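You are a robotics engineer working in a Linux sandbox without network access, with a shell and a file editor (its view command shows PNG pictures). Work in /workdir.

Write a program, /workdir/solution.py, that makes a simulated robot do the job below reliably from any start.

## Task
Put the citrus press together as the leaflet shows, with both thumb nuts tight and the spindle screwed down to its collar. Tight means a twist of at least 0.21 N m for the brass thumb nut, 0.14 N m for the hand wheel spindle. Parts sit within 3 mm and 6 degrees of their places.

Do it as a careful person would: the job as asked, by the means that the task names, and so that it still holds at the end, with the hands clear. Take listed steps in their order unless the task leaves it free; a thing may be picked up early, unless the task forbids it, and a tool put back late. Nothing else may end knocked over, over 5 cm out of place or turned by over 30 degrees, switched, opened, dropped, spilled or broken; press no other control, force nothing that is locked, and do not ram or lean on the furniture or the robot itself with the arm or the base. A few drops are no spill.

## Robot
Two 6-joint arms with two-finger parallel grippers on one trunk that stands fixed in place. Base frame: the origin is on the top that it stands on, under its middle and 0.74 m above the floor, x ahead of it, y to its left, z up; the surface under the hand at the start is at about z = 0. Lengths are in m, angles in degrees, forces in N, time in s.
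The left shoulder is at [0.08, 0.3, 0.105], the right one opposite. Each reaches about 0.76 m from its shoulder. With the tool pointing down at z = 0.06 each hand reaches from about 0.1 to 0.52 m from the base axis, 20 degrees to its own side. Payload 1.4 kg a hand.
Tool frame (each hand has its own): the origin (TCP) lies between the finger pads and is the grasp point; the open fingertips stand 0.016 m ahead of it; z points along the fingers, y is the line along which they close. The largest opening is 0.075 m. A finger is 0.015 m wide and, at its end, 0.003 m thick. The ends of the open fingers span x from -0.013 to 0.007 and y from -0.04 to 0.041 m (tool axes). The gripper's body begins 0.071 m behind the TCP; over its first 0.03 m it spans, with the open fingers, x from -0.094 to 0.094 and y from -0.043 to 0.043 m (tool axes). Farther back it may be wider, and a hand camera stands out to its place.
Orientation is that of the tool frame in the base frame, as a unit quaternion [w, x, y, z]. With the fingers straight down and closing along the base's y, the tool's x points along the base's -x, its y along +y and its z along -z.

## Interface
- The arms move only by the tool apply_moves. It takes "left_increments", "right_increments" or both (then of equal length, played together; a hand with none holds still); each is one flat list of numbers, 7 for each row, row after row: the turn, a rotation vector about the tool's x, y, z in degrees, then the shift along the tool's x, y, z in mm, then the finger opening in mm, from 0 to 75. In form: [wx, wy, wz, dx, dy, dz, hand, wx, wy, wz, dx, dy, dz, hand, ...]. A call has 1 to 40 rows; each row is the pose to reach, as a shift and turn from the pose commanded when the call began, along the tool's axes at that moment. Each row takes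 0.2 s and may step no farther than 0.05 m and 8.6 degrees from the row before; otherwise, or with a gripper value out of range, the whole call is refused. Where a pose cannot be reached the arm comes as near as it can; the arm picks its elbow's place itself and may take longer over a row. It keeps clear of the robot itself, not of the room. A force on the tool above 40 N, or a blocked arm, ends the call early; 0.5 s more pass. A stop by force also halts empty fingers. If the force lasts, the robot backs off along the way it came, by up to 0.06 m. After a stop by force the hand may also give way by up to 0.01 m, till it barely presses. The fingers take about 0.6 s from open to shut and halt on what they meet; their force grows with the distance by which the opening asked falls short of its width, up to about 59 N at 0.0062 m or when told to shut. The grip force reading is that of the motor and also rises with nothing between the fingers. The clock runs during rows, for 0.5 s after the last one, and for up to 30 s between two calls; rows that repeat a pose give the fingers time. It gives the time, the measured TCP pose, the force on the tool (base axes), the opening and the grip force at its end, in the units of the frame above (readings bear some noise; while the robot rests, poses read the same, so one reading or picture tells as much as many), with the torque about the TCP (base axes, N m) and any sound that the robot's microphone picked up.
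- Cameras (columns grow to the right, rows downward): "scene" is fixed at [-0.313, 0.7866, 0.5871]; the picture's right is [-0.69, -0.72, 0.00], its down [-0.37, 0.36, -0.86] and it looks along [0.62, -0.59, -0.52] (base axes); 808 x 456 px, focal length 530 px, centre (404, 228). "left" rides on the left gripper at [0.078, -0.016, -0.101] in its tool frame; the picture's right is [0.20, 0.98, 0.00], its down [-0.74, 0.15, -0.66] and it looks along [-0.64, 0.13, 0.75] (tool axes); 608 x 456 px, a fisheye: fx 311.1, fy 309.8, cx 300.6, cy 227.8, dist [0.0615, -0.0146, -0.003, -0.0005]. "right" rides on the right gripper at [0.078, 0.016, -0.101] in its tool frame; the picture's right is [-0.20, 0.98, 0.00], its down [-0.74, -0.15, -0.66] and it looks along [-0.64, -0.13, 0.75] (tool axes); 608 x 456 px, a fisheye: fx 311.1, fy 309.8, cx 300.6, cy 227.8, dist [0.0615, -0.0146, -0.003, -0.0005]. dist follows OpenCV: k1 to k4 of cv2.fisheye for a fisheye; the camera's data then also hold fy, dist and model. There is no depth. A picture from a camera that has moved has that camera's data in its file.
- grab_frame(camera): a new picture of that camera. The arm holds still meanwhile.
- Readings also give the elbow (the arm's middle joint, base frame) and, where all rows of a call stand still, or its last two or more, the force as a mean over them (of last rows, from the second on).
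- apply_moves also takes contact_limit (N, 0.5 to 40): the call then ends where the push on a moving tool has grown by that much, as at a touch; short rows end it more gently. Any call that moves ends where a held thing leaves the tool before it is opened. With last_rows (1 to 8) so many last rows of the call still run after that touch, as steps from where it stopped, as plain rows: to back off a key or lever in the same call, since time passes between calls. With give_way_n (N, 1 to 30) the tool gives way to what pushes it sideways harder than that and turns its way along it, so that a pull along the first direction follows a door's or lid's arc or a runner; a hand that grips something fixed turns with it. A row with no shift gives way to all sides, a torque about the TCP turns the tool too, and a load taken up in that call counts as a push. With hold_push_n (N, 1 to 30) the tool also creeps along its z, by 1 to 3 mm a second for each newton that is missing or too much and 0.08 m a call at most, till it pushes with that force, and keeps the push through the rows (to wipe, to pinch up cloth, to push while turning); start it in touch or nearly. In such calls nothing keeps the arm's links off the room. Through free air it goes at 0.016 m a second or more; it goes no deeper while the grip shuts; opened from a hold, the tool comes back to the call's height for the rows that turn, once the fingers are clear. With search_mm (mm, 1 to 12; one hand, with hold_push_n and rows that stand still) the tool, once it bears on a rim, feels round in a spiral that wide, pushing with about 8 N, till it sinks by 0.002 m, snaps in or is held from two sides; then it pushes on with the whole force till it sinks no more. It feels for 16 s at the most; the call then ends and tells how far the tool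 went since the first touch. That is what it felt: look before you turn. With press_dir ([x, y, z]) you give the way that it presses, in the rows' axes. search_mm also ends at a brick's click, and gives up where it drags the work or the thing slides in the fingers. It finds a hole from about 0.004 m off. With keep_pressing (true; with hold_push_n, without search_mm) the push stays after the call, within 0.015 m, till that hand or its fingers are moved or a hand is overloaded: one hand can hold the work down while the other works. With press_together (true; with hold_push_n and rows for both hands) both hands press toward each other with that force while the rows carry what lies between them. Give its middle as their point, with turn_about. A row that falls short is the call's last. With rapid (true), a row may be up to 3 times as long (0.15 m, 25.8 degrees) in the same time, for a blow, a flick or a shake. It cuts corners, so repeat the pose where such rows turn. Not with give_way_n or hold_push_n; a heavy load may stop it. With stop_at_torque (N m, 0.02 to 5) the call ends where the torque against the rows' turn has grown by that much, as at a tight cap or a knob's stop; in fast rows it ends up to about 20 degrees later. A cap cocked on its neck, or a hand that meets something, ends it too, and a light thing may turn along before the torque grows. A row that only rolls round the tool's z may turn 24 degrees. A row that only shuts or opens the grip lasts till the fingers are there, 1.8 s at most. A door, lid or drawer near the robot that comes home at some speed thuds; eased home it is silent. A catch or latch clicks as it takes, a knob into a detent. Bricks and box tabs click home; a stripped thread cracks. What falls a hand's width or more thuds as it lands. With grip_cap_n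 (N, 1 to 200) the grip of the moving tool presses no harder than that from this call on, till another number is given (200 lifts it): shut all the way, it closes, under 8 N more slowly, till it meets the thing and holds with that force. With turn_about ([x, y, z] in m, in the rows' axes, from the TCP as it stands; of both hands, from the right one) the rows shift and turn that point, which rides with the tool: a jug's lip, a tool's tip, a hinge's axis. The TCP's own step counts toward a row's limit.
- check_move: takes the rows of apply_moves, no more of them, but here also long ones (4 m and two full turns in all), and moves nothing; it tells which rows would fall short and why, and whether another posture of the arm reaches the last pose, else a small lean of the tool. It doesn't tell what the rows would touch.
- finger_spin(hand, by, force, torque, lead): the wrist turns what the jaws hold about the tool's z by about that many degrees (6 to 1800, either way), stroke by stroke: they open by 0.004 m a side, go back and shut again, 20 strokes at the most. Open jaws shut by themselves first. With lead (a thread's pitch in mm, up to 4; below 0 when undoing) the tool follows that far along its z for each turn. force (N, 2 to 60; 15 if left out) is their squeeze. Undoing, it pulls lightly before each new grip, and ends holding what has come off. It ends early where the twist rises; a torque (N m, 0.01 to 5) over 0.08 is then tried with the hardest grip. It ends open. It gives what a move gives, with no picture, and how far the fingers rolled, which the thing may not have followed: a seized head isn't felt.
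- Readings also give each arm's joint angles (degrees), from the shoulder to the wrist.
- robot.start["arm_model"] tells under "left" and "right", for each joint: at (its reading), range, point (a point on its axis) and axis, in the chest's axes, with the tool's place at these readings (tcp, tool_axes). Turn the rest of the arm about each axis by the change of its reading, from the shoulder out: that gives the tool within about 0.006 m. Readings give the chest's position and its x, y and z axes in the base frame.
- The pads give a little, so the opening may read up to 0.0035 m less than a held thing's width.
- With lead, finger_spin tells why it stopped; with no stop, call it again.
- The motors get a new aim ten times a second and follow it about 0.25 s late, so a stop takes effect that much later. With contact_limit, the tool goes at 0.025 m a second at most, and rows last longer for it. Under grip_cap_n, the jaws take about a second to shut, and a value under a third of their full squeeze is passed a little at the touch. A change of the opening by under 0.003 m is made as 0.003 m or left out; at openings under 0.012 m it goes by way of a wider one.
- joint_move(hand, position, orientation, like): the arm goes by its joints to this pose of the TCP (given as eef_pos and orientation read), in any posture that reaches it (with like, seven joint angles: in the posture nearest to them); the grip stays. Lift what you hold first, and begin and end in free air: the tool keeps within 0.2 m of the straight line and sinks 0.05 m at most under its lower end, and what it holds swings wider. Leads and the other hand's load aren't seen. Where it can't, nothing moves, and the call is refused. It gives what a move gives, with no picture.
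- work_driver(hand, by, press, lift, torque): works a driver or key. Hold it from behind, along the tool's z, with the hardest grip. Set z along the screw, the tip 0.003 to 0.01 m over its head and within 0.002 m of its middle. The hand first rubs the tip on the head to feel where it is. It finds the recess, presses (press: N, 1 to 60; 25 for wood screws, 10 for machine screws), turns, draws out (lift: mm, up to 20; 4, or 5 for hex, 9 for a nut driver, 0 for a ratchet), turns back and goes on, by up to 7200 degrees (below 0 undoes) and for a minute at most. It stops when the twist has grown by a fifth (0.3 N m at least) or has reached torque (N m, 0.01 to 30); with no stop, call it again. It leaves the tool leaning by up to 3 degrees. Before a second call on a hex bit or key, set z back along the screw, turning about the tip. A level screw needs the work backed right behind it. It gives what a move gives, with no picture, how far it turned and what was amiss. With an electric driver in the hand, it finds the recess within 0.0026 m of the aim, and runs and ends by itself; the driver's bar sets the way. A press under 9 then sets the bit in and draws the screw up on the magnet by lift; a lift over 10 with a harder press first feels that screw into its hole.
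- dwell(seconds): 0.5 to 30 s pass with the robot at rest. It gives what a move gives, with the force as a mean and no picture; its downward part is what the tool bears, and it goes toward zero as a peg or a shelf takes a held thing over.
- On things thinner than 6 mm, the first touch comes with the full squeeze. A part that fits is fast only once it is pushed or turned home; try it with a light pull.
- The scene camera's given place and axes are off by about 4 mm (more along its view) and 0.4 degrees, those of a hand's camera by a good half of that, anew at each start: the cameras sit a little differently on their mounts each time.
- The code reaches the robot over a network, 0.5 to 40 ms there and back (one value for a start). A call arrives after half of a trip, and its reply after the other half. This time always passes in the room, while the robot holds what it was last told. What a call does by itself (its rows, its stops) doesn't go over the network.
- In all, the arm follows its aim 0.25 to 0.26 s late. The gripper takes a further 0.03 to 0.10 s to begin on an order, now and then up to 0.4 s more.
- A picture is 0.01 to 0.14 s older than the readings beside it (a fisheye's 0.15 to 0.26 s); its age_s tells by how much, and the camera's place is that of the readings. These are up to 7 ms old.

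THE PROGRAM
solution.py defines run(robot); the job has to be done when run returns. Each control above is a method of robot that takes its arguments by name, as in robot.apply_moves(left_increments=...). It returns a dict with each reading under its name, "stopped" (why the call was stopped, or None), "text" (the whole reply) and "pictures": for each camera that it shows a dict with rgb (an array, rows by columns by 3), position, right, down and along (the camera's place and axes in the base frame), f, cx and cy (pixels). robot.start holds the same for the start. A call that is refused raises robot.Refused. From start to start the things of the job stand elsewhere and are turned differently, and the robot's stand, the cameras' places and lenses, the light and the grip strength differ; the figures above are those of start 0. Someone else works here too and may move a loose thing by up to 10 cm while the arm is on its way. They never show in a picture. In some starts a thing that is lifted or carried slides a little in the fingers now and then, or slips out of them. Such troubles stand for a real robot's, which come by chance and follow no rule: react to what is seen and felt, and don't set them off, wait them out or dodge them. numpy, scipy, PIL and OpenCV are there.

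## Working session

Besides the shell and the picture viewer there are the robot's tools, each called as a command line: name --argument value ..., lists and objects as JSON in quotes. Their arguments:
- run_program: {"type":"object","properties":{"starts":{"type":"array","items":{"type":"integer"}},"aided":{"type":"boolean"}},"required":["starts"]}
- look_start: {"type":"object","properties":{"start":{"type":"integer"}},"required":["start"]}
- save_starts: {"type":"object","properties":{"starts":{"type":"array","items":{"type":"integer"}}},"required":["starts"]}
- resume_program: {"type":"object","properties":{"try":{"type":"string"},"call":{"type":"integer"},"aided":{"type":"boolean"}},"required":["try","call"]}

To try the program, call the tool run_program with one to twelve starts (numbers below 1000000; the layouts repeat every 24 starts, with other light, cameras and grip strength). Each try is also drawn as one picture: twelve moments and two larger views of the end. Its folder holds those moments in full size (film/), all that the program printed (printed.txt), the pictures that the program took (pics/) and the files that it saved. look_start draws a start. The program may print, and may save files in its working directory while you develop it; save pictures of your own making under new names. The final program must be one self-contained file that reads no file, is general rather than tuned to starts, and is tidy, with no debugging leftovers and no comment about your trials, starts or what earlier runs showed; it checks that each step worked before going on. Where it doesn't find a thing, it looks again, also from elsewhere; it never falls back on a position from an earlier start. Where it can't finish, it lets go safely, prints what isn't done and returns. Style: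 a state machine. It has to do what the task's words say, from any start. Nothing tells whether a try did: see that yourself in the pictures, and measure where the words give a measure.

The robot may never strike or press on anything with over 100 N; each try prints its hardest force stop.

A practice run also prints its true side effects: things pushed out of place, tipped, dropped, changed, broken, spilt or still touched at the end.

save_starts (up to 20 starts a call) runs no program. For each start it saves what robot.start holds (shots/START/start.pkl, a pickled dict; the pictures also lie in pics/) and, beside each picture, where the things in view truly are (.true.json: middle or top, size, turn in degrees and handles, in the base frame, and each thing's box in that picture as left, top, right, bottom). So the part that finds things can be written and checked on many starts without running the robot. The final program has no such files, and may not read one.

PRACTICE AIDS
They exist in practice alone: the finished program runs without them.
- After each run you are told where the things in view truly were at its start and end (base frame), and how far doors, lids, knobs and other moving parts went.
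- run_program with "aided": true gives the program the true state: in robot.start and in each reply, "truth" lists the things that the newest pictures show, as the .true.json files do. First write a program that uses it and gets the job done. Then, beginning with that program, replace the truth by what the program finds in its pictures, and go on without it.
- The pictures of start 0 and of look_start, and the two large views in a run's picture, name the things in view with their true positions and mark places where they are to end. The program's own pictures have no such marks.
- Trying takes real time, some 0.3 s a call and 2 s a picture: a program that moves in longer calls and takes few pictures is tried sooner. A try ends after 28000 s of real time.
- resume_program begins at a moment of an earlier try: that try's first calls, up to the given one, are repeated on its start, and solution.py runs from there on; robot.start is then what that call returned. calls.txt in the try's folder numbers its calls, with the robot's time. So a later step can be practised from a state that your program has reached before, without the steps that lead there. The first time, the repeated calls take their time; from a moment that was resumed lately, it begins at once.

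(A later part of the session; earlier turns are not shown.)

```bash
cd /workdir; cat src/60_planner.py
```

```text
# ---------------------------------------------------------------------------------------------
# Planning: clearance, routes, grasps and viewpoints
# ---------------------------------------------------------------------------------------------
ROOMY = 30.0  # more clearance than this is no better
# On its way a hand keeps clear of the height of what has not been found yet, or may have been moved.
TALLEST, SLEEVE_TOPS, CRUISE = 265.0, 100.0, 48.0
LIFT = 72.0  # a part is lifted and lowered straight by this much
SHOVE = 36.0  # a finger pushes a part aside by about this much
SWING_ROOM = 12.0  # the fingers open this much wider to swing back round a threaded part
STEADY_WRIST = 74.0  # with the wrist bent farther to the side, the hand cannot be steered finely
JOINT_COST = np.array([1.3, 1.3, 1.3, 0.8, 0.7, 0.6])
HIGH = np.array([0, -40, 93, 69, 0, 0], float)  # drawn in, above everything on the table


@dataclass(eq=False)
class Place:
    """A pose at which a part is taken or set down, and from how far above it goes straight there."""
    world: np.ndarray
    rise: float = LIFT
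    holder: Thing = None  # the base, if the place is in the press
    threaded: bool = False


def ball_gaps(centres, radii, other_centres, other_radii):
    squares = (centres ** 2).sum(-1)[..., :, None] + (other_centres ** 2).sum(-1)[..., None, :]
    squares -= 2 * centres @ np.swapaxes(other_centres, -1, -2)
    return (np.sqrt(np.abs(squares)) - radii[:, None] - other_radii).min((-1, -2))


def gape(width):
    """How wide the fingers open round a part."""
    return min(max(width + 9, 17), OPEN)


def load_balls(thing, pose):
    """Balls along the rims and flanks of a thing that lies at that pose in the tool."""
    points, _ = thing.kind.shape.edges(np.array([500.0, 0, 0]), 11)
    points = points[np.unique(np.round(points / 9), axis=0, return_index=True)[1]]
    return np.c_[carry(pose, points), np.full(len(points), 2)]


class Planner:
    def __init__(self, scene):
        self.scene, self.floor = scene, TALLEST
        self.shunned = []  # arms and tool poses with which something has gone wrong

    def clearance(self, arm, q, opening, load=(), ignore=(), floor=None, alone=False):
        """The least gap (mm) that the arm has in each posture.

        With a floor, the hand has to keep above that height; without, the fingertips and the load
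        may go down to the table. With `alone` the other arm is taken to have gone aside.
        """
        reachable, q = np.atleast_1d(arm.leeway(q)) > 0, np.nan_to_num(q)
        centres, radii = arm.balls(q, opening, load)
        count, fingers = len(load), 2 * len(FINGER_BALLS)
        hand = count + fingers + len(arm.hand_balls)
        gaps = centres[..., 2] - radii - (floor or 0)
        gaps[:, -len(LINK_BALLS[1]):] = ROOMY
        if floor is None:
            gaps[:, :count] = ROOMY
            tips = gaps[:, count:count + fingers]
            tips += np.tile(np.clip(FINGER_BALLS[:, 2] + 25, 0, ROOMY), 2) * np.clip(tips / 1.5, 0, 1)
        to_wall = (self.scene.walls[:, 3] - centres @ self.scene.walls[:, :3].T).min(-1) - radii
        gaps = np.minimum(gaps, np.minimum(to_wall, 6 + 14 * to_wall / SILL))
        things = [thing for thing in self.scene.known() if thing not in ignore and thing.holder is not arm]
        for index, (shape, pose) in enumerate(self.scene.fixtures + [(thing.kind.shape, thing.world()) for thing in things]):
            near = length(centres - carry(pose, [shape.middle])[0]) < shape.size + radii + ROOMY
            if index < len(self.scene.fixtures):
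                near[:, -len(LINK_BALLS[1]):] = False
            if near.any():
                gap = shape.gap(carry(inverse(pose), centres[near])) - np.broadcast_to(radii, near.shape)[near]
                gaps[near] = np.minimum(gaps[near], np.where(gap < 45 - radii[near.nonzero()[1]], gap, ROOMY))
        upper = slice(-len(LINK_BALLS[1]) - 2, None)
        least = np.minimum(gaps.min(1), ball_gaps(centres[:, :hand], radii[:hand], centres[:, upper], radii[upper]))
        least = np.minimum(least, 2 * arm.body_gap(q) - 15)
        other, bulk = self.scene.other(arm), upper if alone else slice(None)
        other_centres, other_radii = other.balls(other.aside if alone else np.vstack([other.q, *other.ahead]), OPEN)
        for posture in other_centres:
            least = np.minimum(least, ball_gaps(centres, radii, posture[bulk], other_radii[bulk]) - 18)
        return np.where(reachable, np.minimum(least, ROOMY), -ROOMY)

    def route(self, arm, goal):
        """Postures that lead to the goal on straight joint moves, by a lazily checked road map; or None."""
        load = load_balls(arm.load, arm.load.pose) if arm.load else ()
        ends = np.array([np.clip(arm.q, *(arm.limits + arm.calibration[ZERO, None] + [3, -3]).T), goal])

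        def room(q):
            return self.clearance(arm, q, arm.opening, load, floor=self.floor)

        end_room = room(ends)

        def passable(a, b, margin):
            q = np.linspace(a, b, int(np.abs((b - a) * JOINT_COST).max() / 2) + 2)
            from_ends = np.abs((q[:, None] - ends) * JOINT_COST).max(2)
            return (room(q) >= np.minimum((end_room - 2 + np.maximum(from_ends - 4, 0) / 2).min(1), margin)).all()

        if passable(*ends, 20):
            return [goal]
        high = np.array([HIGH + [end[0], 0, 0, 0, 0, 0] for end in ends])
        nodes = [ends] + [ends + share * (high - ends) for share in (0.25, 0.5, 1)] + [high + [0, -18, 14, 8, 0, 0]]
        nodes += [arm.solve(shift(z=rise) @ arm.tool(ends)) for rise in (40, 90, 150)]
        nodes += [ends - [0, back, 0, 0, 0, 0] for back in (12, 25)]
        for count, margin in ((30, 20), (100, 20), (150, 12)):
            between = RANDOM.uniform(size=(count, 1))
            lifted = RANDOM.uniform(size=(count, 1))
            nodes.append((1 - lifted) * (ends[0] + between * (ends[1] - ends[0])) + lifted * (high[0] + between * (high[1] - high[0]))
                         + RANDOM.normal(size=(count, 6)) * np.sqrt(count) * [1.5, 2, 2, 2, 2, 3])
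            stops = np.vstack(nodes)
            stops = np.vstack([ends, stops[2:][room(stops[2:]) > margin - 5]])
            cost = length((stops[:, None] - stops) * JOINT_COST) + 15
            checked = set()
            for _ in range(150):
                distance, before = dijkstra(cost, indices=1, return_predecessors=True)
                if distance[0] > 5000:
                    break
                path = [0]
                while path[-1] != 1:
                    path.append(before[path[-1]])
                for a, b in zip(path, path[1:]):
                    if (a, b) not in checked and not passable(stops[a], stops[b], margin):
                        cost[a, b] = cost[b, a] = 1e4
                        break
                    checked.add((a, b))
                else:
                    return list(stops[path[1:]])
        return None

    def viewpoint(self, arm, points, distances=(150, 260), avoid=(), elevations=(25, 85), subjects=(), unlike=()):
        """A posture from which the arm's camera sees the points well, across the directions to avoid."""
        scene, middle, count = self.scene, np.mean(points, 0), 1500
        distance = RANDOM.uniform(*distances, count)
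        toward = heading(middle - arm.foot[:3, 3]) + RANDOM.uniform(-110, 110, count)
        sight = pointing(toward, 90 - RANDOM.uniform(*elevations, count))
        ahead = turn(Y, RANDOM.uniform(10, 34, count)) @ turn(X, RANDOM.uniform(-18, 18, count))
        tools = sight @ turn(Z, RANDOM.uniform(-40, 40, count)) @ ahead
        eyes = middle - distance[:, None] * sight[:, :3, Z]
        tools[:, :3, 3] = eyes - tools[:, :3, :3] @ arm.mount[:3, 3]
        q = arm.solve(tools)
        worth = -distance / 150 - length(np.nan_to_num(q - arm.q) * JOINT_COST) / 300
        for direction in avoid:
            worth += 2 * np.minimum(length(np.cross(sight[:, :3, Z], unit(direction))), 0.85)
        if len(unlike):
            worth += length(np.nan_to_num(q[:, None] - unlike)).min(1) / 20
        chosen = np.flatnonzero(arm.leeway(q) > 4)
        chosen = chosen[np.argsort(-worth[chosen])[:250]]
        if len(chosen):
            chosen = chosen[self.clearance(arm, q[chosen], arm.opening, floor=self.floor) > 18][:40]
        screens = [thing for thing in scene.known() if thing not in subjects]
        for index in chosen:
            view = View(arm, scene.other(arm), q=q[index])
            shown = view.lens.covers(view.lens.pixels(carry(inverse(view.camera()), points)))
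            hidden = (~shown | scene.hidden(view, points, screens)).mean()
            worth[index] -= 4 * hidden + 10 * (hidden > 0.7)
        chosen = chosen[worth[chosen] > -8]
        return q[chosen[worth[chosen].argmax()]] if len(chosen) else None

    def sight_lines(self, view, points):
        """How well a view shows each of some points on the table."""
        camera = view.camera()
        worth = sight_worth(view.lens, camera, points)
        shown = worth > 0
        worth[shown] *= ~self.scene.hidden(view, points[shown], self.scene.known())
        return worth

    def vantage(self, arm, points, wanted):
        """The posture that shows the most of the wanted points on the table."""
        q = RANDOM.uniform((-125, -55, 25, 10, -75, -112), (125, 50, 135, 85, 75, 112), (6000, 6))
        q = q[(arm.leeway(q) > 4) & (arm.tool(q)[:, Z, 3] > self.floor + 30)][:2500]
        q = q[self.clearance(arm, q, arm.opening, floor=self.floor) > 20][:250]
        if not len(q):
            return None
        some = RANDOM.choice(len(points), 250, p=wanted / wanted.sum())
        cameras = arm.tool(q) @ arm.mount
        worth = sight_worth(arm.lens, cameras, points[some])
        shown, inside = worth > 0, carry(inverse(cameras), points[some])
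        for shape, pose in hand_shapes(inverse(arm.mount), arm.opening):
            worth[shown] *= ~shape.hides(np.linalg.inv(pose)[:3, 3], carry(np.linalg.inv(pose), inside[shown]))
        effort = 1 + length((q - arm.q) * JOINT_COST) / 500
        best = np.argsort(-worth.sum(1) / effort)[:10]
        gains = np.array([self.sight_lines(View(arm, self.scene.other(arm), q=q[i]), points) @ wanted for i in best])
        return q[best[(gains / effort[best]).argmax()]]

    # --- taking and placing ---

    def ease(self, arm, tools, rise, opening, thing):
        """How easily the arm can work at each tool pose, and straight above it; below zero if it cannot."""
        heights = np.linspace(0, rise, int(rise / 35) + 2)
        q = arm.solve(shift(z=heights[:, None]) @ tools)
        leeway = arm.leeway(q).min(0)
        room, reachable = np.zeros(len(tools)), leeway > 1
        if reachable.any():
            gaps = self.clearance(arm, q[:, reachable].reshape(-1, 6), opening, ignore=[thing], alone=True)
            room[reachable] = gaps.reshape(len(heights), -1).min(0)
        ease = 10 + 14 * np.tanh(room / 12) + 7 * np.tanh(leeway / 6) - np.clip(np.abs(q[0, :, 4]) - STEADY_WRIST, 0, 9)
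        for shunned in (tool for owner, tool in self.shunned if owner is arm):
            alike = (tools[:, :3, :3] * shunned[:3, :3]).sum((1, 2)) > 1 + 2 * np.cos(np.radians(22))
            ease[alike & (length(tools[:, :3, 3] - shunned[:3, 3]) < 60)] *= 0.65
        return np.where(reachable & (room > 1.5), ease, -1)

    def widest(self, arm, tool, rise, thing, width):
        """The widest opening that is of use round a part, as far as there is room for it."""
        q = arm.solve(shift(z=np.linspace(0, rise, 4)) @ tool)
        for opening in np.minimum(width + np.array([20, 14]), OPEN):
            if self.clearance(arm, q, opening, ignore=[thing]).min() >= min(self.clearance(arm, q, gape(width), ignore=[thing]).min(), 6):
                return max(opening, gape(width))
        return gape(width)

    def lane(self, arm, tool, opening, thing=None, hold=None, alone=True):
        """Tool poses on a straight way from a tight place to a roomier one; None if there is none."""
        load = load_balls(thing, inverse(hold)) if thing else ()
        ways = np.vstack([pointing(np.arange(0, 360, 15), tilt)[:, :3, Z] for tilt in (90, 125)] + [(0, 0, 1)])
        ways = np.vstack([ways, tool[:3, X], -tool[:3, X], -tool[:3, Z]])
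        ways = ways[ways[:, Z] > -0.3]

        def room(tools):
            return self.clearance(arm, arm.solve(tools), opening, load, [thing], self.floor, alone)

        first = room(tool[None])[0]
        least, best, most = np.full(len(ways), ROOMY), [], first
        for distance in np.arange(12, 290, 12):
            if most > 19 or not len(ways):
                break
            tools = pose_of(np.eye(3), distance * ways) @ tool
            gaps = room(tools)
            least = np.minimum(least, gaps)
            keep = least > min(first - 1.5, 4)
            choice = np.argmax(np.where(least >= least.max() - 3, np.minimum(gaps, 20) + least / 10, -ROOMY))
            if keep[choice] and gaps[choice] > min(most + 1, 19):
                best, most = [tools[choice]], gaps[choice]
            ways, least = ways[keep], least[keep]
        return best if most > 11 else None

    def options(self, arm, thing, world, rise, holds):
        """For each hold the tool poses (by the part's turns) that have the part at `world`, and their ease."""
        tools = world @ thing.kind.turns() @ np.array([hold.tool for hold in holds])[:, None]
        ease = np.full(tools.shape[:2], -1.0)
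        for width in {hold.width for hold in holds}:
            some = [hold.width == width for hold in holds]
            ease[some] = self.ease(arm, tools[some].reshape(-1, 4, 4), rise, gape(width), thing).reshape(sum(some), -1)
        slant = np.degrees(np.arcsin(np.abs(tools[..., Z, Y])))
        return tools, np.where(ease > 0, ease - slant / 2, ease)

    def swings(self, arm, thing, seat, rise, holds):
        """As `options`, but with how many degrees the hand can swing the part clockwise from each pose."""
        holds = [Hold(hold.tool, hold.width + SWING_ROOM, 0) for hold in holds]
        tools, ease = self.options(arm, thing, seat, rise, holds)
        free = (ease > 0) & (self.options(arm, thing, shift(z=6) @ seat, 0, holds)[1] > 21)
        free &= np.abs(arm.solve(tools)[..., 4]) < STEADY_WRIST
        runs = np.cumprod([np.roll(free, steps, 1) for steps in range(22)], 0).sum(0)
        return tools, 7.5 * (runs - 1)

    def placings(self, arm, thing, goal, holds):
        """The options at a goal; on a thread, the easier the farther the hand can swing."""
        if not goal.threaded:
            return self.options(arm, thing, goal.world, goal.rise, holds)
        tools, spans = self.swings(arm, thing, goal.world, goal.rise, holds)
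        return tools, np.where(spans > 20, 14 + np.minimum(spans, 100) / 7 + spans / 200, -1)

    def accesses(self, arm, thing, hold, tools, ease, rise):
        """Those of the tool poses for a hold that have a lane, the easiest first: each index with its lane."""
        for index in np.argsort(-ease)[:6]:
            if ease[index] > 0:
                lane = self.lane(arm, shift(z=rise) @ tools[index], gape(hold.width), thing, hold.tool)
                if lane is not None:
                    yield index, lane

    def takings(self, thing, start):
        """The ways to take a thing from a place: each arm and hold with its options."""
        holds = thing.holds
        return [(arm, hold, (tools, ease, start.rise)) for arm in self.scene.arms
                for hold, tools, ease in zip(holds, *self.options(arm, thing, start.world, start.rise, holds)) if ease.max() > 0]

    def transfer(self, thing, takings, goal):
        """The best of some takings that gets a thing to a goal: its worth, arm and hold; or None."""
        choices = []
        for arm in {arm for arm, *_ in takings}:
            holds, starts = zip(*[(hold, start) for owner, hold, start in takings if owner is arm])
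            for hold, start, tools, ease in zip(holds, starts, *self.placings(arm, thing, goal, holds)):
                if ease.max() > 0:
                    worth = min(start[1].max(), ease.max()) + 0.3 * ease.max() - hold.drawback
                    choices.append((worth, arm, hold, start, (tools, ease, goal.rise)))
        for worth, arm, hold, *ends in sorted(choices, key=lambda choice: -choice[0])[:10]:
            if all(any(self.accesses(arm, thing, hold, *end)) for end in ends):
                return worth, arm, hold
        return None

    def room_for(self, thing, points):
        """The gap that a thing would have to all others, for each of some sets of its points."""
        solids = self.scene.fixtures + [(other.kind.shape, other.world()) for other in self.scene.known() if other is not thing]
        gaps = np.min([shape.gap(carry(inverse(pose), points.reshape(-1, 3))) for shape, pose in solids], 0)
        return gaps.reshape(len(points), -1).min(1)

    def spots(self, thing):
        """Free places where a thing can be set down: as it normally rests or, if it has fallen over, on its side."""
        kind, (board,), count = thing.kind, self.scene.all(BOARD), 250
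        rests = np.array([kind.rests[0], *kind.tumbles[:thing.dropped]])
        spots = shift(RANDOM.uniform(100, 520, count), RANDOM.uniform(-400, 400, count)) @ turn(Z, RANDOM.uniform(0, 360, count))
        spots = spots @ rests[RANDOM.integers(len(rests), size=count)]
        spots = list(spots[self.room_for(thing, carry(spots, load_balls(thing, shift())[:, :3])) > 22])
        if kind in PERCHES and board.pose is not None:
            spots[60:60] = board.world() @ PERCHES[kind] @ turn(Z, np.arange(25, 160, 13) if kind.period else [0])
        return map(Place, spots)

    def stopover(self, thing, takings, goal):
        """The best way to get a thing to its goal in two transfers: worth, first arm and hold, and spot; or None."""
        found = []
        for tried, spot in enumerate(self.spots(thing) if takings else ()):
            if len(found) >= 5 - tried // 25 and max((option[0] for option in found), default=0) > 29 - len(found) - tried / 12:
                break
            first = self.transfer(thing, takings, spot)
            second = first and self.transfer(thing, self.takings(thing, spot), goal)
            if second:
                found.append((min(first[0], second[0]), *first[1:], spot))
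        return max(found, key=lambda option: option[0], default=None)

    def shove(self, thing):
        """How an open finger can push a thing clear of its neighbours: the arm, its hold and the shift; or None."""
        world, count, choices = thing.world(), 30000, []
        points = carry(world, thing.kind.shape.edges(np.array([500.0, 0, 0]), 4)[0])
        for arm in self.scene.arms:
            tools = pointing(heading((world - arm.foot)[:3, 3]) + RANDOM.uniform(-50, 50, count), RANDOM.uniform(0, 48, count))
            tools = tools @ turn(Z, RANDOM.uniform(-40, 40, count))
            touches, sides = RANDOM.choice(points, count) + RANDOM.normal(size=(count, 3)), RANDOM.choice([-1, 1], count)
            tools[:, :3, 3] = touches
            tools = tools @ shift(0, sides * (OPEN / 2 - RANDOM.uniform(1, 10, count)), -RANDOM.uniform(5, 11, count))
            ways = SHOVE * unit(sides[:, None] * tools[:, :3, Y] * [1, 1, 0])
            path = np.array([shift(z=height) @ tools for height in (0, 12, 28, LIFT)] + [pose_of(np.eye(3), ways) @ tools])
            able = np.arange(count)
            for poses, ignore in zip(path, [()] * 4 + [[thing]]):
                able = able[arm.leeway(arm.solve(poses[able])) > 3]
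                if len(able):
                    able = able[self.clearance(arm, arm.solve(poses[able]), OPEN, ignore=ignore, alone=True) > 0.3]
            if len(able):  # the farther a point of the thing is from the finger, the less it moves
                moved = np.clip(0.9 - length(points[:, :2] - touches[able, None, :2]) / 70, 0, 1)
                worth = self.room_for(thing, points + ways[able, None] * moved[..., None])
                worth += np.minimum(self.clearance(arm, arm.solve(tools[able]), OPEN, ignore=[thing], alone=True), 6) - touches[able, Z] / 6
                best = able[worth.argmax()]
                choices.append((worth.max(), arm, Hold(inverse(world) @ tools[best], OPEN, 0), shift(*ways[best])))
        return max(choices, key=lambda choice: choice[0])[1:] if choices else None

    def best_swing(self, thing, goal):
        """The arm, hold and turn from which a threaded part is turned best, and by how much; or None."""
        holds, choices = thing.kind.holds, []
        for arm in self.scene.arms:
            for hold, tools, spans in zip(holds, *self.swings(arm, thing, goal.world, goal.rise, holds)):
                choices.append((spans.max() - 12 * hold.drawback, arm, hold, tools, spans))
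        for _, arm, hold, tools, spans in sorted(choices, key=lambda choice: -choice[0])[:8]:
            if spans.max() > 20 and any(self.accesses(arm, thing, hold, tools, spans - spans.max() + 20, goal.rise)):
                return arm, hold, tools, spans
        return None
```

```bash
cd /workdir; cat src/70_rig.py src/20_parts.py src/00_head.py
```

```text
# ---------------------------------------------------------------------------------------------
# Moving and looking
# ---------------------------------------------------------------------------------------------
MAX_ROWS = 40


def row_lengths(tools):
    """The steps between tool poses, as shares of the longest row that is used."""
    steps = twist_of(inverse(tools[:-1]) @ tools[1:])
    return np.maximum(length(steps[:, :3]) / 7.5, length(steps[:, 3:]) / 42)


def easing(count):
    """Shares of a way for about so many rows, with a gentle end."""
    shares = np.arange(1, count + 1) / count
    return np.r_[shares[:-1], 1 - 0.4 / count, 1 - 0.12 / count, 1] if count > 1 else shares


class Rig:
    def __init__(self, robot, scene, planner):
        self.robot, self.scene, self.planner = robot, scene, planner

    def play(self, arm, aims, grip=None, **options):
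        """Send rows of joint aims (as the robot reckons them), with one opening for all or one for each.

        Returns why they were cut short, if they were.
        """
        grips = np.broadcast_to(arm.grip if grip is None else np.clip(grip, 0, OPEN), len(aims))
        aims = np.vstack([arm.aim, aims])
        pieces = np.ceil(row_lengths(arm.drawn_tool(aims)) / 1.11).clip(1).astype(int)
        aims = np.vstack([np.linspace(a, b, count + 1)[1:] for a, b, count in zip(aims, aims[1:], pieces)])
        grips, arm.grip = np.repeat(grips, pieces), float(grips[-1])
        for first in range(0, len(aims), MAX_ROWS):
            batch = aims[first:first + MAX_ROWS]
            rows = twist_of(inverse(arm.drawn_tool(arm.aim)) @ arm.drawn_tool(batch))
            rows = np.c_[rows, grips[first:first + MAX_ROWS]]
            try:
                reply = self.robot.apply_moves(**{arm.name + '_increments': rows.round(4).ravel().tolist()}, **options)
            except self.robot.Refused as refusal:
                raise Setback(f'the move was refused ({refusal})') from None
            for each in self.scene.arms:
                each.take(reply)
            self.scene.moved(arm, arm.read)
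            short = next((f'{key}: {reply[key]}' for key in reply if 'out of reach' in key), None)
            if reply['stopped'] or short:
                # A stop sets the aim to the reading; before a row that is out of reach, the aim stays at the last one.
                passed = np.vstack([arm.aim, batch])
                misses = np.abs(passed - arm.read).max(1)
                arm.aim = arm.read.copy() if reply['stopped'] or misses.min() > 1.3 else passed[misses.argmin()]
                return reply['stopped'] or short
            arm.aim = batch[-1]
        return None

    def must_play(self, arm, aims, grip=None, **options):
        cut = self.play(arm, aims, grip, **options)
        if cut:
            raise Setback(f'the {arm.name} arm was stopped ({cut})')

    def follow(self, arm, stops, grip=None):
        """Go through postures on straight joint moves, easing in and out of each."""
        aims, here = [], arm.aim
        for stop in stops:
            line = np.linspace(here, arm.reading_for(stop) + arm.leads.mean(0), 60)
            steps = np.maximum(row_lengths(arm.drawn_tool(line)), np.abs(line[1] - line[0]).max() / 9) + 1e-6
            covered = np.r_[0, np.cumsum(steps)]
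            count = int(np.ceil(covered[-1] + 1.2))
            speeds = np.minimum(1, 0.4 * np.minimum(np.arange(count) + 1, count - np.arange(count)))
            shares = np.interp(np.cumsum(speeds) / speeds.sum() * covered[-1], covered, np.linspace(0, 1, len(line)))
            aims.append(here + shares[:, None] * (line[-1] - here))
            here = line[-1]
        self.must_play(arm, np.vstack(aims + [here]), grip)

    def travel(self, arm, goal, grip=None):
        """Take an arm to a posture, if there is a free way. Returns whether there is."""
        stops = self.planner.route(arm, goal)
        if stops:
            self.follow(arm, stops, grip)
        return bool(stops)

    def rise(self, arm):
        """Lift a hand straight up out of whatever is round it, tilting it no more than it must."""
        tool, stops = arm.tool(), []
        out = turn(Z, heading(tool[:3, 3] - arm.foot[:3, 3]))
        tools = out @ turn(Y, -np.arange(0.0, 50)) @ inverse(out) @ tool
        for height in np.arange(tool[Z, 3] + 25, TALLEST + 65, 25):
            tools[:, :3, 3] = [*tool[:2, 3], height]
            q = arm.solve(tools)
            stops.append(q[np.argmax(arm.leeway(q) > 2)])
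        self.must_play(arm, arm.reading_for(np.array(stops)))
        self.follow(arm, [HIGH + [arm.q[0], 0, 0, 0, 0, 0]])

    def park(self, arm):
        """Take an arm out of the other's way: aside or, where that is not known to be free, drawn in."""
        for parked in (arm.aside, HIGH + [35 * arm.side, 0, 0, 0, 0, 0]):
            if np.abs(arm.q - parked).max() < 8:
                return
            if self.planner.clearance(arm, parked, OPEN)[0] > 5 and self.travel(arm, parked):
                return
        print(f'The {arm.name} arm finds no free way to draw in.')

    def slide(self, arm, tools, pace=10.0, **manner):
        """Move the tool on straight lines through poses, by `pace` mm a row; the manner is that of `lead`."""
        path = [arm.tool()]
        for index, tool in enumerate(tools):
            start, way = path[-1], twist_of(inverse(path[-1]) @ tool)
            count = int(np.ceil(max(length(way[3:]) / pace, length(way[:3]) / min(0.7 * pace, 7), 0.1)))
            shares = easing(count) if index == len(tools) - 1 else np.arange(1, count + 1) / count
            path += list(start @ twisted(shares[:, None] * way))
        return self.lead(arm, np.array(path[1:]), **manner)

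    def lead(self, arm, tools, push=None, grip=None, relax=True, **options):
        """Go through tool poses, one a row, with each joint aimed ahead by its friction.

        A new opening is taken up before the move. With a push (N, downward) the tool is taken to
        touch something; without, the joints' leads are corrected by how well they arrive.
        """
        q = arm.solve(tools)
        if (arm.leeway(q) < -1.5).any():
            raise Setback(f'the {arm.name} arm cannot reach there')
        reads, middle = np.vstack([arm.read, arm.reading_for(q)]), arm.leads.mean(0)
        reached, ways = arm.read, [np.zeros(6)]
        for read in reads[1:]:
            moving = np.abs(read - reached) > 0.035
            ways.append(np.where(moving, np.sign(read - reached), ways[-1]))
            reached = np.where(moving, read, reached)
        aims = reads[1:] + middle + np.array(ways[1:]) * (arm.leads[1] - middle)
        aims = np.vstack([aims, aims[-1], reads[-1] + middle if relax else aims[-1]])
        if push:
            aims += push * arm.yielding(q[-1]) * np.minimum(np.arange(1, len(aims) + 1) / 3, 1)[:, None]
        if grip is not None:
            aims = np.vstack([np.tile(arm.read + middle, (3, 1)), aims])
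            grip = np.r_[arm.grip, np.full(len(aims) - 1, grip)]
        cut = self.play(arm, np.clip(aims, *(arm.limits + [-1.5, 1.5]).T), grip, **options)
        if push is None and not cut:
            change = np.clip(0.7 * (reads[-1] - arm.read), -0.3, 0.3) * np.abs(ways[-1])
            arm.leads += change * (0.6 + 0.4 * ways[-1] * [[-1], [1]])
            middle, half = arm.leads.mean(0), np.clip((arm.leads[1] - arm.leads[0]) / 2, 0.4 * FRICTION, 1.8 * FRICTION)
            arm.leads = np.clip(middle, -2.5, 2.5) + half * [[-1], [1]]
        return cut

    def glide(self, arm, tools, pace=14.0, **manner):
        """Slide, where nothing should stop the arm."""
        cut = self.slide(arm, tools, pace, **manner) if len(tools) else None
        if cut:
            raise Setback(f'the {arm.name} arm was stopped ({cut})')

    def settle(self, arm, tool, points, tolerance, upright=0.4):
        """Nudge the tool till some points (in its axes) are where that pose has them; height counts by `upright`.

        Returns by how much they still miss.
        """
        for nudges in range(6):
            miss = length((carry(arm.tool(), points) - carry(tool, points)) * [1, 1, upright]).max()
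            if miss < tolerance * (1 + 0.15 * nudges) or nudges == 5:
                return miss
            self.glide(arm, [tool], 5)

    def shut(self, arm, force):
        self.must_play(arm, [arm.aim] * 3, 0, grip_cap_n=force)

    def open(self, arm, opening):
        """Take the strain off the arm, then open the fingers."""
        if self.play(arm, [arm.read + arm.leads.mean(0)] * 4, [arm.grip, arm.grip, opening, opening]):
            self.play(arm, [arm.aim] * 3, opening)

    def look(self, arm):
        picture = self.robot.grab_frame(camera=arm.name)['pictures'][arm.name]
        return View(arm, self.scene.other(arm), picture['rgb'])


# ---------------------------------------------------------------------------------------------
# The parts. Each has its origin in the middle of its underside, with z up as it is fitted.
# ---------------------------------------------------------------------------------------------
POST = 72.0  # the posts stand this far to either side of the base's middle
POST_THREAD, POST_TOP = 226.0, 241.0


def pointing(azimuth, tilt):
    """Tool orientation with the fingers tilted from straight down toward an azimuth."""
    return turn(Z, azimuth) @ turn(Y, 180 - np.asarray(tilt, float))


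@dataclass(eq=False)
class Hold:
    """A way to hold a part: the tool's pose in the part's axes, and the width between the fingers."""
    tool: np.ndarray
    width: float
    drawback: float


def pinches(width, floors, tilts, places=(shift(),), drawback=0.0):
    """Holds that lean toward the x axis of each place, with the fingertips down to each floor."""
    sines, cosines = np.sin(np.radians(tilts)), np.cos(np.radians(tilts))
    return [Hold(place @ shift(4.5 * sin, 0, floor + 7 * cos + 8 * abs(sin)) @ pointing(0, tilt) @ shift(1, 0, -9),
                 width, drawback + abs(tilt) / 30)
            for place in places for floor in floors for tilt, sin, cos in zip(tilts, sines, cosines)]


def girths(width, height, short=0.0):
    """Holds from all sides for a round part that has fallen over, with the fingertips so far short of the usual."""
    return [Hold(shift(z=height) @ pointing(0, tilt) @ shift(1, 0, -9 - short), width, 2)
            for tilt in (*range(-138, -60, 12), *range(32, 120, 12))]


def lying(low, high):
    """The pose in which a round part lies on two of its rims, each given by its radius and height."""
    return turn(Y, heading(np.subtract(high, low))) @ shift(-low[0], 0, -low[1])


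@dataclass(eq=False)
class Kind:
    name: str
    shape: Shape
    period: float = 0  # it looks the same after this turn about z; 0 if it is round
    colour: str = 'steel'
    patch: tuple = (0, 0, 0)  # a point of the part near which that colour shows from above
    holds: list = ()
    rests: list = field(default_factory=lambda: [shift()])  # how it may lie on the table
    tumbles: list = ()  # how else it may lie after a fall
    rescues: list = ()  # the further holds that are needed then
    agreement: float = 0.3  # at least this share of its outline meets edges in a picture that shows it

    def turns(self):
        """The turns about z that make no difference."""
        return turn(Z, np.arange(0, 360, self.period or 7.5))


def post(x):
    return Lathe([(0, 16), (8.9, 16), (8.9, 112), (4.95, 112), (4.95, POST_THREAD), (3.5, POST_THREAD),
                  (3.5, POST_TOP), (0, POST_TOP)], x)


STEEP, LEANING = range(-20, 41, 10), (0, 10, 20, 26, 32, 38, 44, 48, 52, 60, 68)
BASE = Kind('base', Shape(box((-95, 95), (-60, 60), (0, 16)), tube(32.4, 28.9, 16, 20.4), post(POST), post(-POST)),
            180, 'green', (0, 0, 16))
CUP = Kind('cup', Shape(Lathe([(0, 0), (25.6, 0), (29, 50), (26.8, 50), (23.6, 2), (0, 2)])),
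           holds=pinches(56, [30], STEEP),
           tumbles=[lying((25.6, 0), (29, 50)), lying((29, 50), (0, 50))], rescues=girths(55, 27))
SIEVE = Kind('sieve', Shape(Lathe([(0, 0), (18.8, 0), (26.5, 14), (29.5, 14), (29.5, 26), (26.3, 26), (16.4, 2.6),
                                   (0, 2.6)])), 0, 'yellow', (0, 0, 20), pinches(59, [16], STEEP))
CRADLE = Kind('cradle', Shape(tube(39.8, 32, 0, 12), eye_ring(12.7, 5.4, 12, POST), eye_ring(12.7, 5.4, 12, -POST),
                              box((38, 61), (-7.9, 7.9), (1, 11.4)), box((-61, -38), (-7.9, 7.9), (1, 11.4))), 180,
              holds=pinches(8, [2.5], LEANING, [turn(Z, around) @ shift(35.6) @ turn(Z, side)
                                                for around in range(45, 136, 15) for side in (90, -90)]),
              agreement=0.28)
FUNNEL = Kind('funnel', Shape(Lathe([(9.8, 0), (13.8, 0), (13.8, 6), (30.5, 22), (30.5, 28), (36, 28), (36, 44),
                                     (33, 44), (33, 31), (27.2, 31), (27.2, 24), (9.8, 7)])),
              holds=pinches(3.5, [33.5], STEEP, shift(y=[34.1, -34.1])), tumbles=[lying((13.8, 0), (36, 28))],
              rescues=pinches(3.5, [33], (-50, -40, -30, 50), shift(y=[34.1, -34.1])))
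CONE = Kind('cone', Shape(Lathe([(0, 0), (31.5, 0), (31.5, 2.5), (22.8, 2.5), (22.7, 23.5), (17.4, 33.2), (7.8, 39),
                                 (0, 41)], smooth=(4, 5, 6))), 0, 'orange', (0, 0, 20), pinches(45, [13.5], STEEP),
            tumbles=[lying((31.5, 2.5), (17.4, 33.2))], rescues=girths(45, 18))
DOME = Kind('dome', Shape(Lathe([(0, 0), (30.45, 0), (30.45, 25.3), (26.9, 32.8), (22.2, 39.4), (9.7, 45.4), (9.7, 58),
                                 (0, 58)], smooth=(2, 3, 4))), holds=pinches(19.6, [46], STEEP),
            tumbles=[lying((30.45, 0), (30.45, 25)), lying((22.2, 39.4), (9.7, 58))], rescues=girths(61, 17))
SLEEVE = Kind('sleeve', Shape(tube(9.1, 5.2, 0, 90)), 0, 'black', (0, 0, 50), pinches(18.2, [36, 58], range(30, 66, 5)),
              tumbles=[lying((9.1, 0), (9.1, 90))], rescues=girths(18.2, 52, 4))
YOKE = Kind('yoke', Shape(tube(17, 5.9, 0, 14), tube(12.6, 5.3, 0, 14, POST), tube(12.6, 5.3, 0, 14, -POST),
                          box((14, 62), (-8, 8), (1, 13.5)), box((-62, -14), (-8, 8), (1, 13.5))),
            180, 'green', (0, 0, 12),
            pinches(34, [2.5], LEANING, turn(Z, [-29, -15, 0, 15, 29]), 1)
            + pinches(34, [5], LEANING, turn(Z, [-37, 37]), 3) + pinches(16, [2.5], LEANING, shift([-36, 36]), 1.5))
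NUT = Kind('nut', Shape(Lathe([(3.9, 0), (8.5, 0), (8.5, 5.2), (13.9, 5.2), (13.9, 15.6), (3.9, 15.6)])),
           0, 'brass', (0, 0, 12), pinches(28, [3.5], LEANING),
           tumbles=[lying((13.9, 5), (13.9, 15)), lying((13.9, 15.6), (0, 15.6))], rescues=girths(28, 7, 4))
SPINDLE = Kind('spindle', Shape(Lathe([(0, 0), (4.1, 0), (5.3, 6), (5.3, 38), (11, 38), (11, 43), (5.9, 43), (5.9, 62.8),
                                       (22.2, 62.8), (23.7, 64.2), (23.7, 76), (22.2, 77.4), (0, 77.4)],
                                      smooth=(2, 8, 9, 10, 11))),
               0, 'black', (0, 0, 69),
               pinches(48, [58], range(28, 101, 8))
               + [Hold(shift(23, 0, 70) @ turn(Y, -90) @ turn(Z, roll), 15.5, 0) for roll in (90, -90)],
               [shift(z=3.9) @ turn(Y, 72), shift(z=13.5) @ turn(Y, 81)], agreement=0.26)
BOARD = Kind('peg board', Shape(box((-85, 85), (-28, 28), (0, 9.6)), box((35, 75), (-20, 20), (9.6, 50))),
             360, 'beech', (55, 0, 48))
PEGS = shift([-62, -10], 0, 9.6)  # where the sleeves stand on the board
PERCHES = {YOKE: shift(55, 0, 50), NUT: shift(64, 9, 50)}  # where these can rest on the board's block
LEAFLET = Kind('leaflet', Shape(  # a wedge, with the green plan that is printed on its front
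    Block([(x, y, z) for x in (-210, 210) for y, z in ((-96, 0), (40, 265), (96, 0))]),
    Block([(x, y + depth, z) for x in (66, 176) for y, z in ((-91.4, 9), (-60.1, 70)) for depth in (-0.5, 4)])),
    360, 'green', (84, -85, 22))


@dataclass
class Thread:
    pitch: float
    twist: float  # N m that make it tight
    grip: float  # N with which the pads slip at about twice that twist


@dataclass(eq=False)
class Step:
    """A step of the leaflet: a part and its seat, in the base's axes."""
    kind: Kind
    seat: np.ndarray
    narrows: tuple  # the heights at which it has to find its way in, from the top down
    play: float  # how far to the side it may be there
    thread: Thread = None

    @property
    def loose(self):
        """Whether it has room to sit off its place, as neither a post nor a thread guides it."""
        return self.narrows[0] < POST_THREAD


STEPS = [Step(CUP, shift(z=18), (20.4,), 3),
         Step(SIEVE, shift(z=54), (68,), 4),
         Step(CRADLE, shift(z=112), (POST_TOP, POST_THREAD), 1.8),
         Step(FUNNEL, shift(z=96), (124,), 4),
         Step(CONE, shift(z=127), (140,), 1.5),
         Step(DOME, shift(z=130), (168,), 4),
         *(Step(SLEEVE, shift(x, 0, 124), (POST_TOP, POST_THREAD), 1.6) for x in (POST, -POST)),
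         Step(YOKE, shift(z=214), (POST_TOP, POST_THREAD), 1.7),
         *(Step(NUT, shift(x, 0, 228), (POST_TOP,), 1, Thread(1.25, 0.21, 200)) for x in (POST, -POST)),
         Step(SPINDLE, shift(z=190), (228,), 2, Thread(1.75, 0.14, 22))]


"""Put the citrus press together with two arms.

The program is a state machine (class Job, at the end). It rests on three layers:

* Scene: a Kalman filter over the arms' calibration and the pose of every part. It is fed by
  fitting the parts' outlines to the edges in the hand cameras' pictures.
* Planner: grasps, viewpoints and routes that keep clear of everything in the scene.
* Rig: motion with allowance for the joints' friction, and pictures.

Lengths are in mm and angles in degrees. Poses are 4 x 4 matrices. A twist is a rotation vector
followed by a shift.
"""
from dataclasses import dataclass, field
from functools import lru_cache

import cv2
import numpy as np
from scipy.ndimage import distance_transform_edt
from scipy.sparse.csgraph import dijkstra
from scipy.spatial import ConvexHull
from scipy.spatial.transform import Rotation

cv2.setNumThreads(1)
RANDOM = np.random.default_rng(0)


class Setback(Exception):
    """A step did not work; the state machine decides how to go on."""
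```

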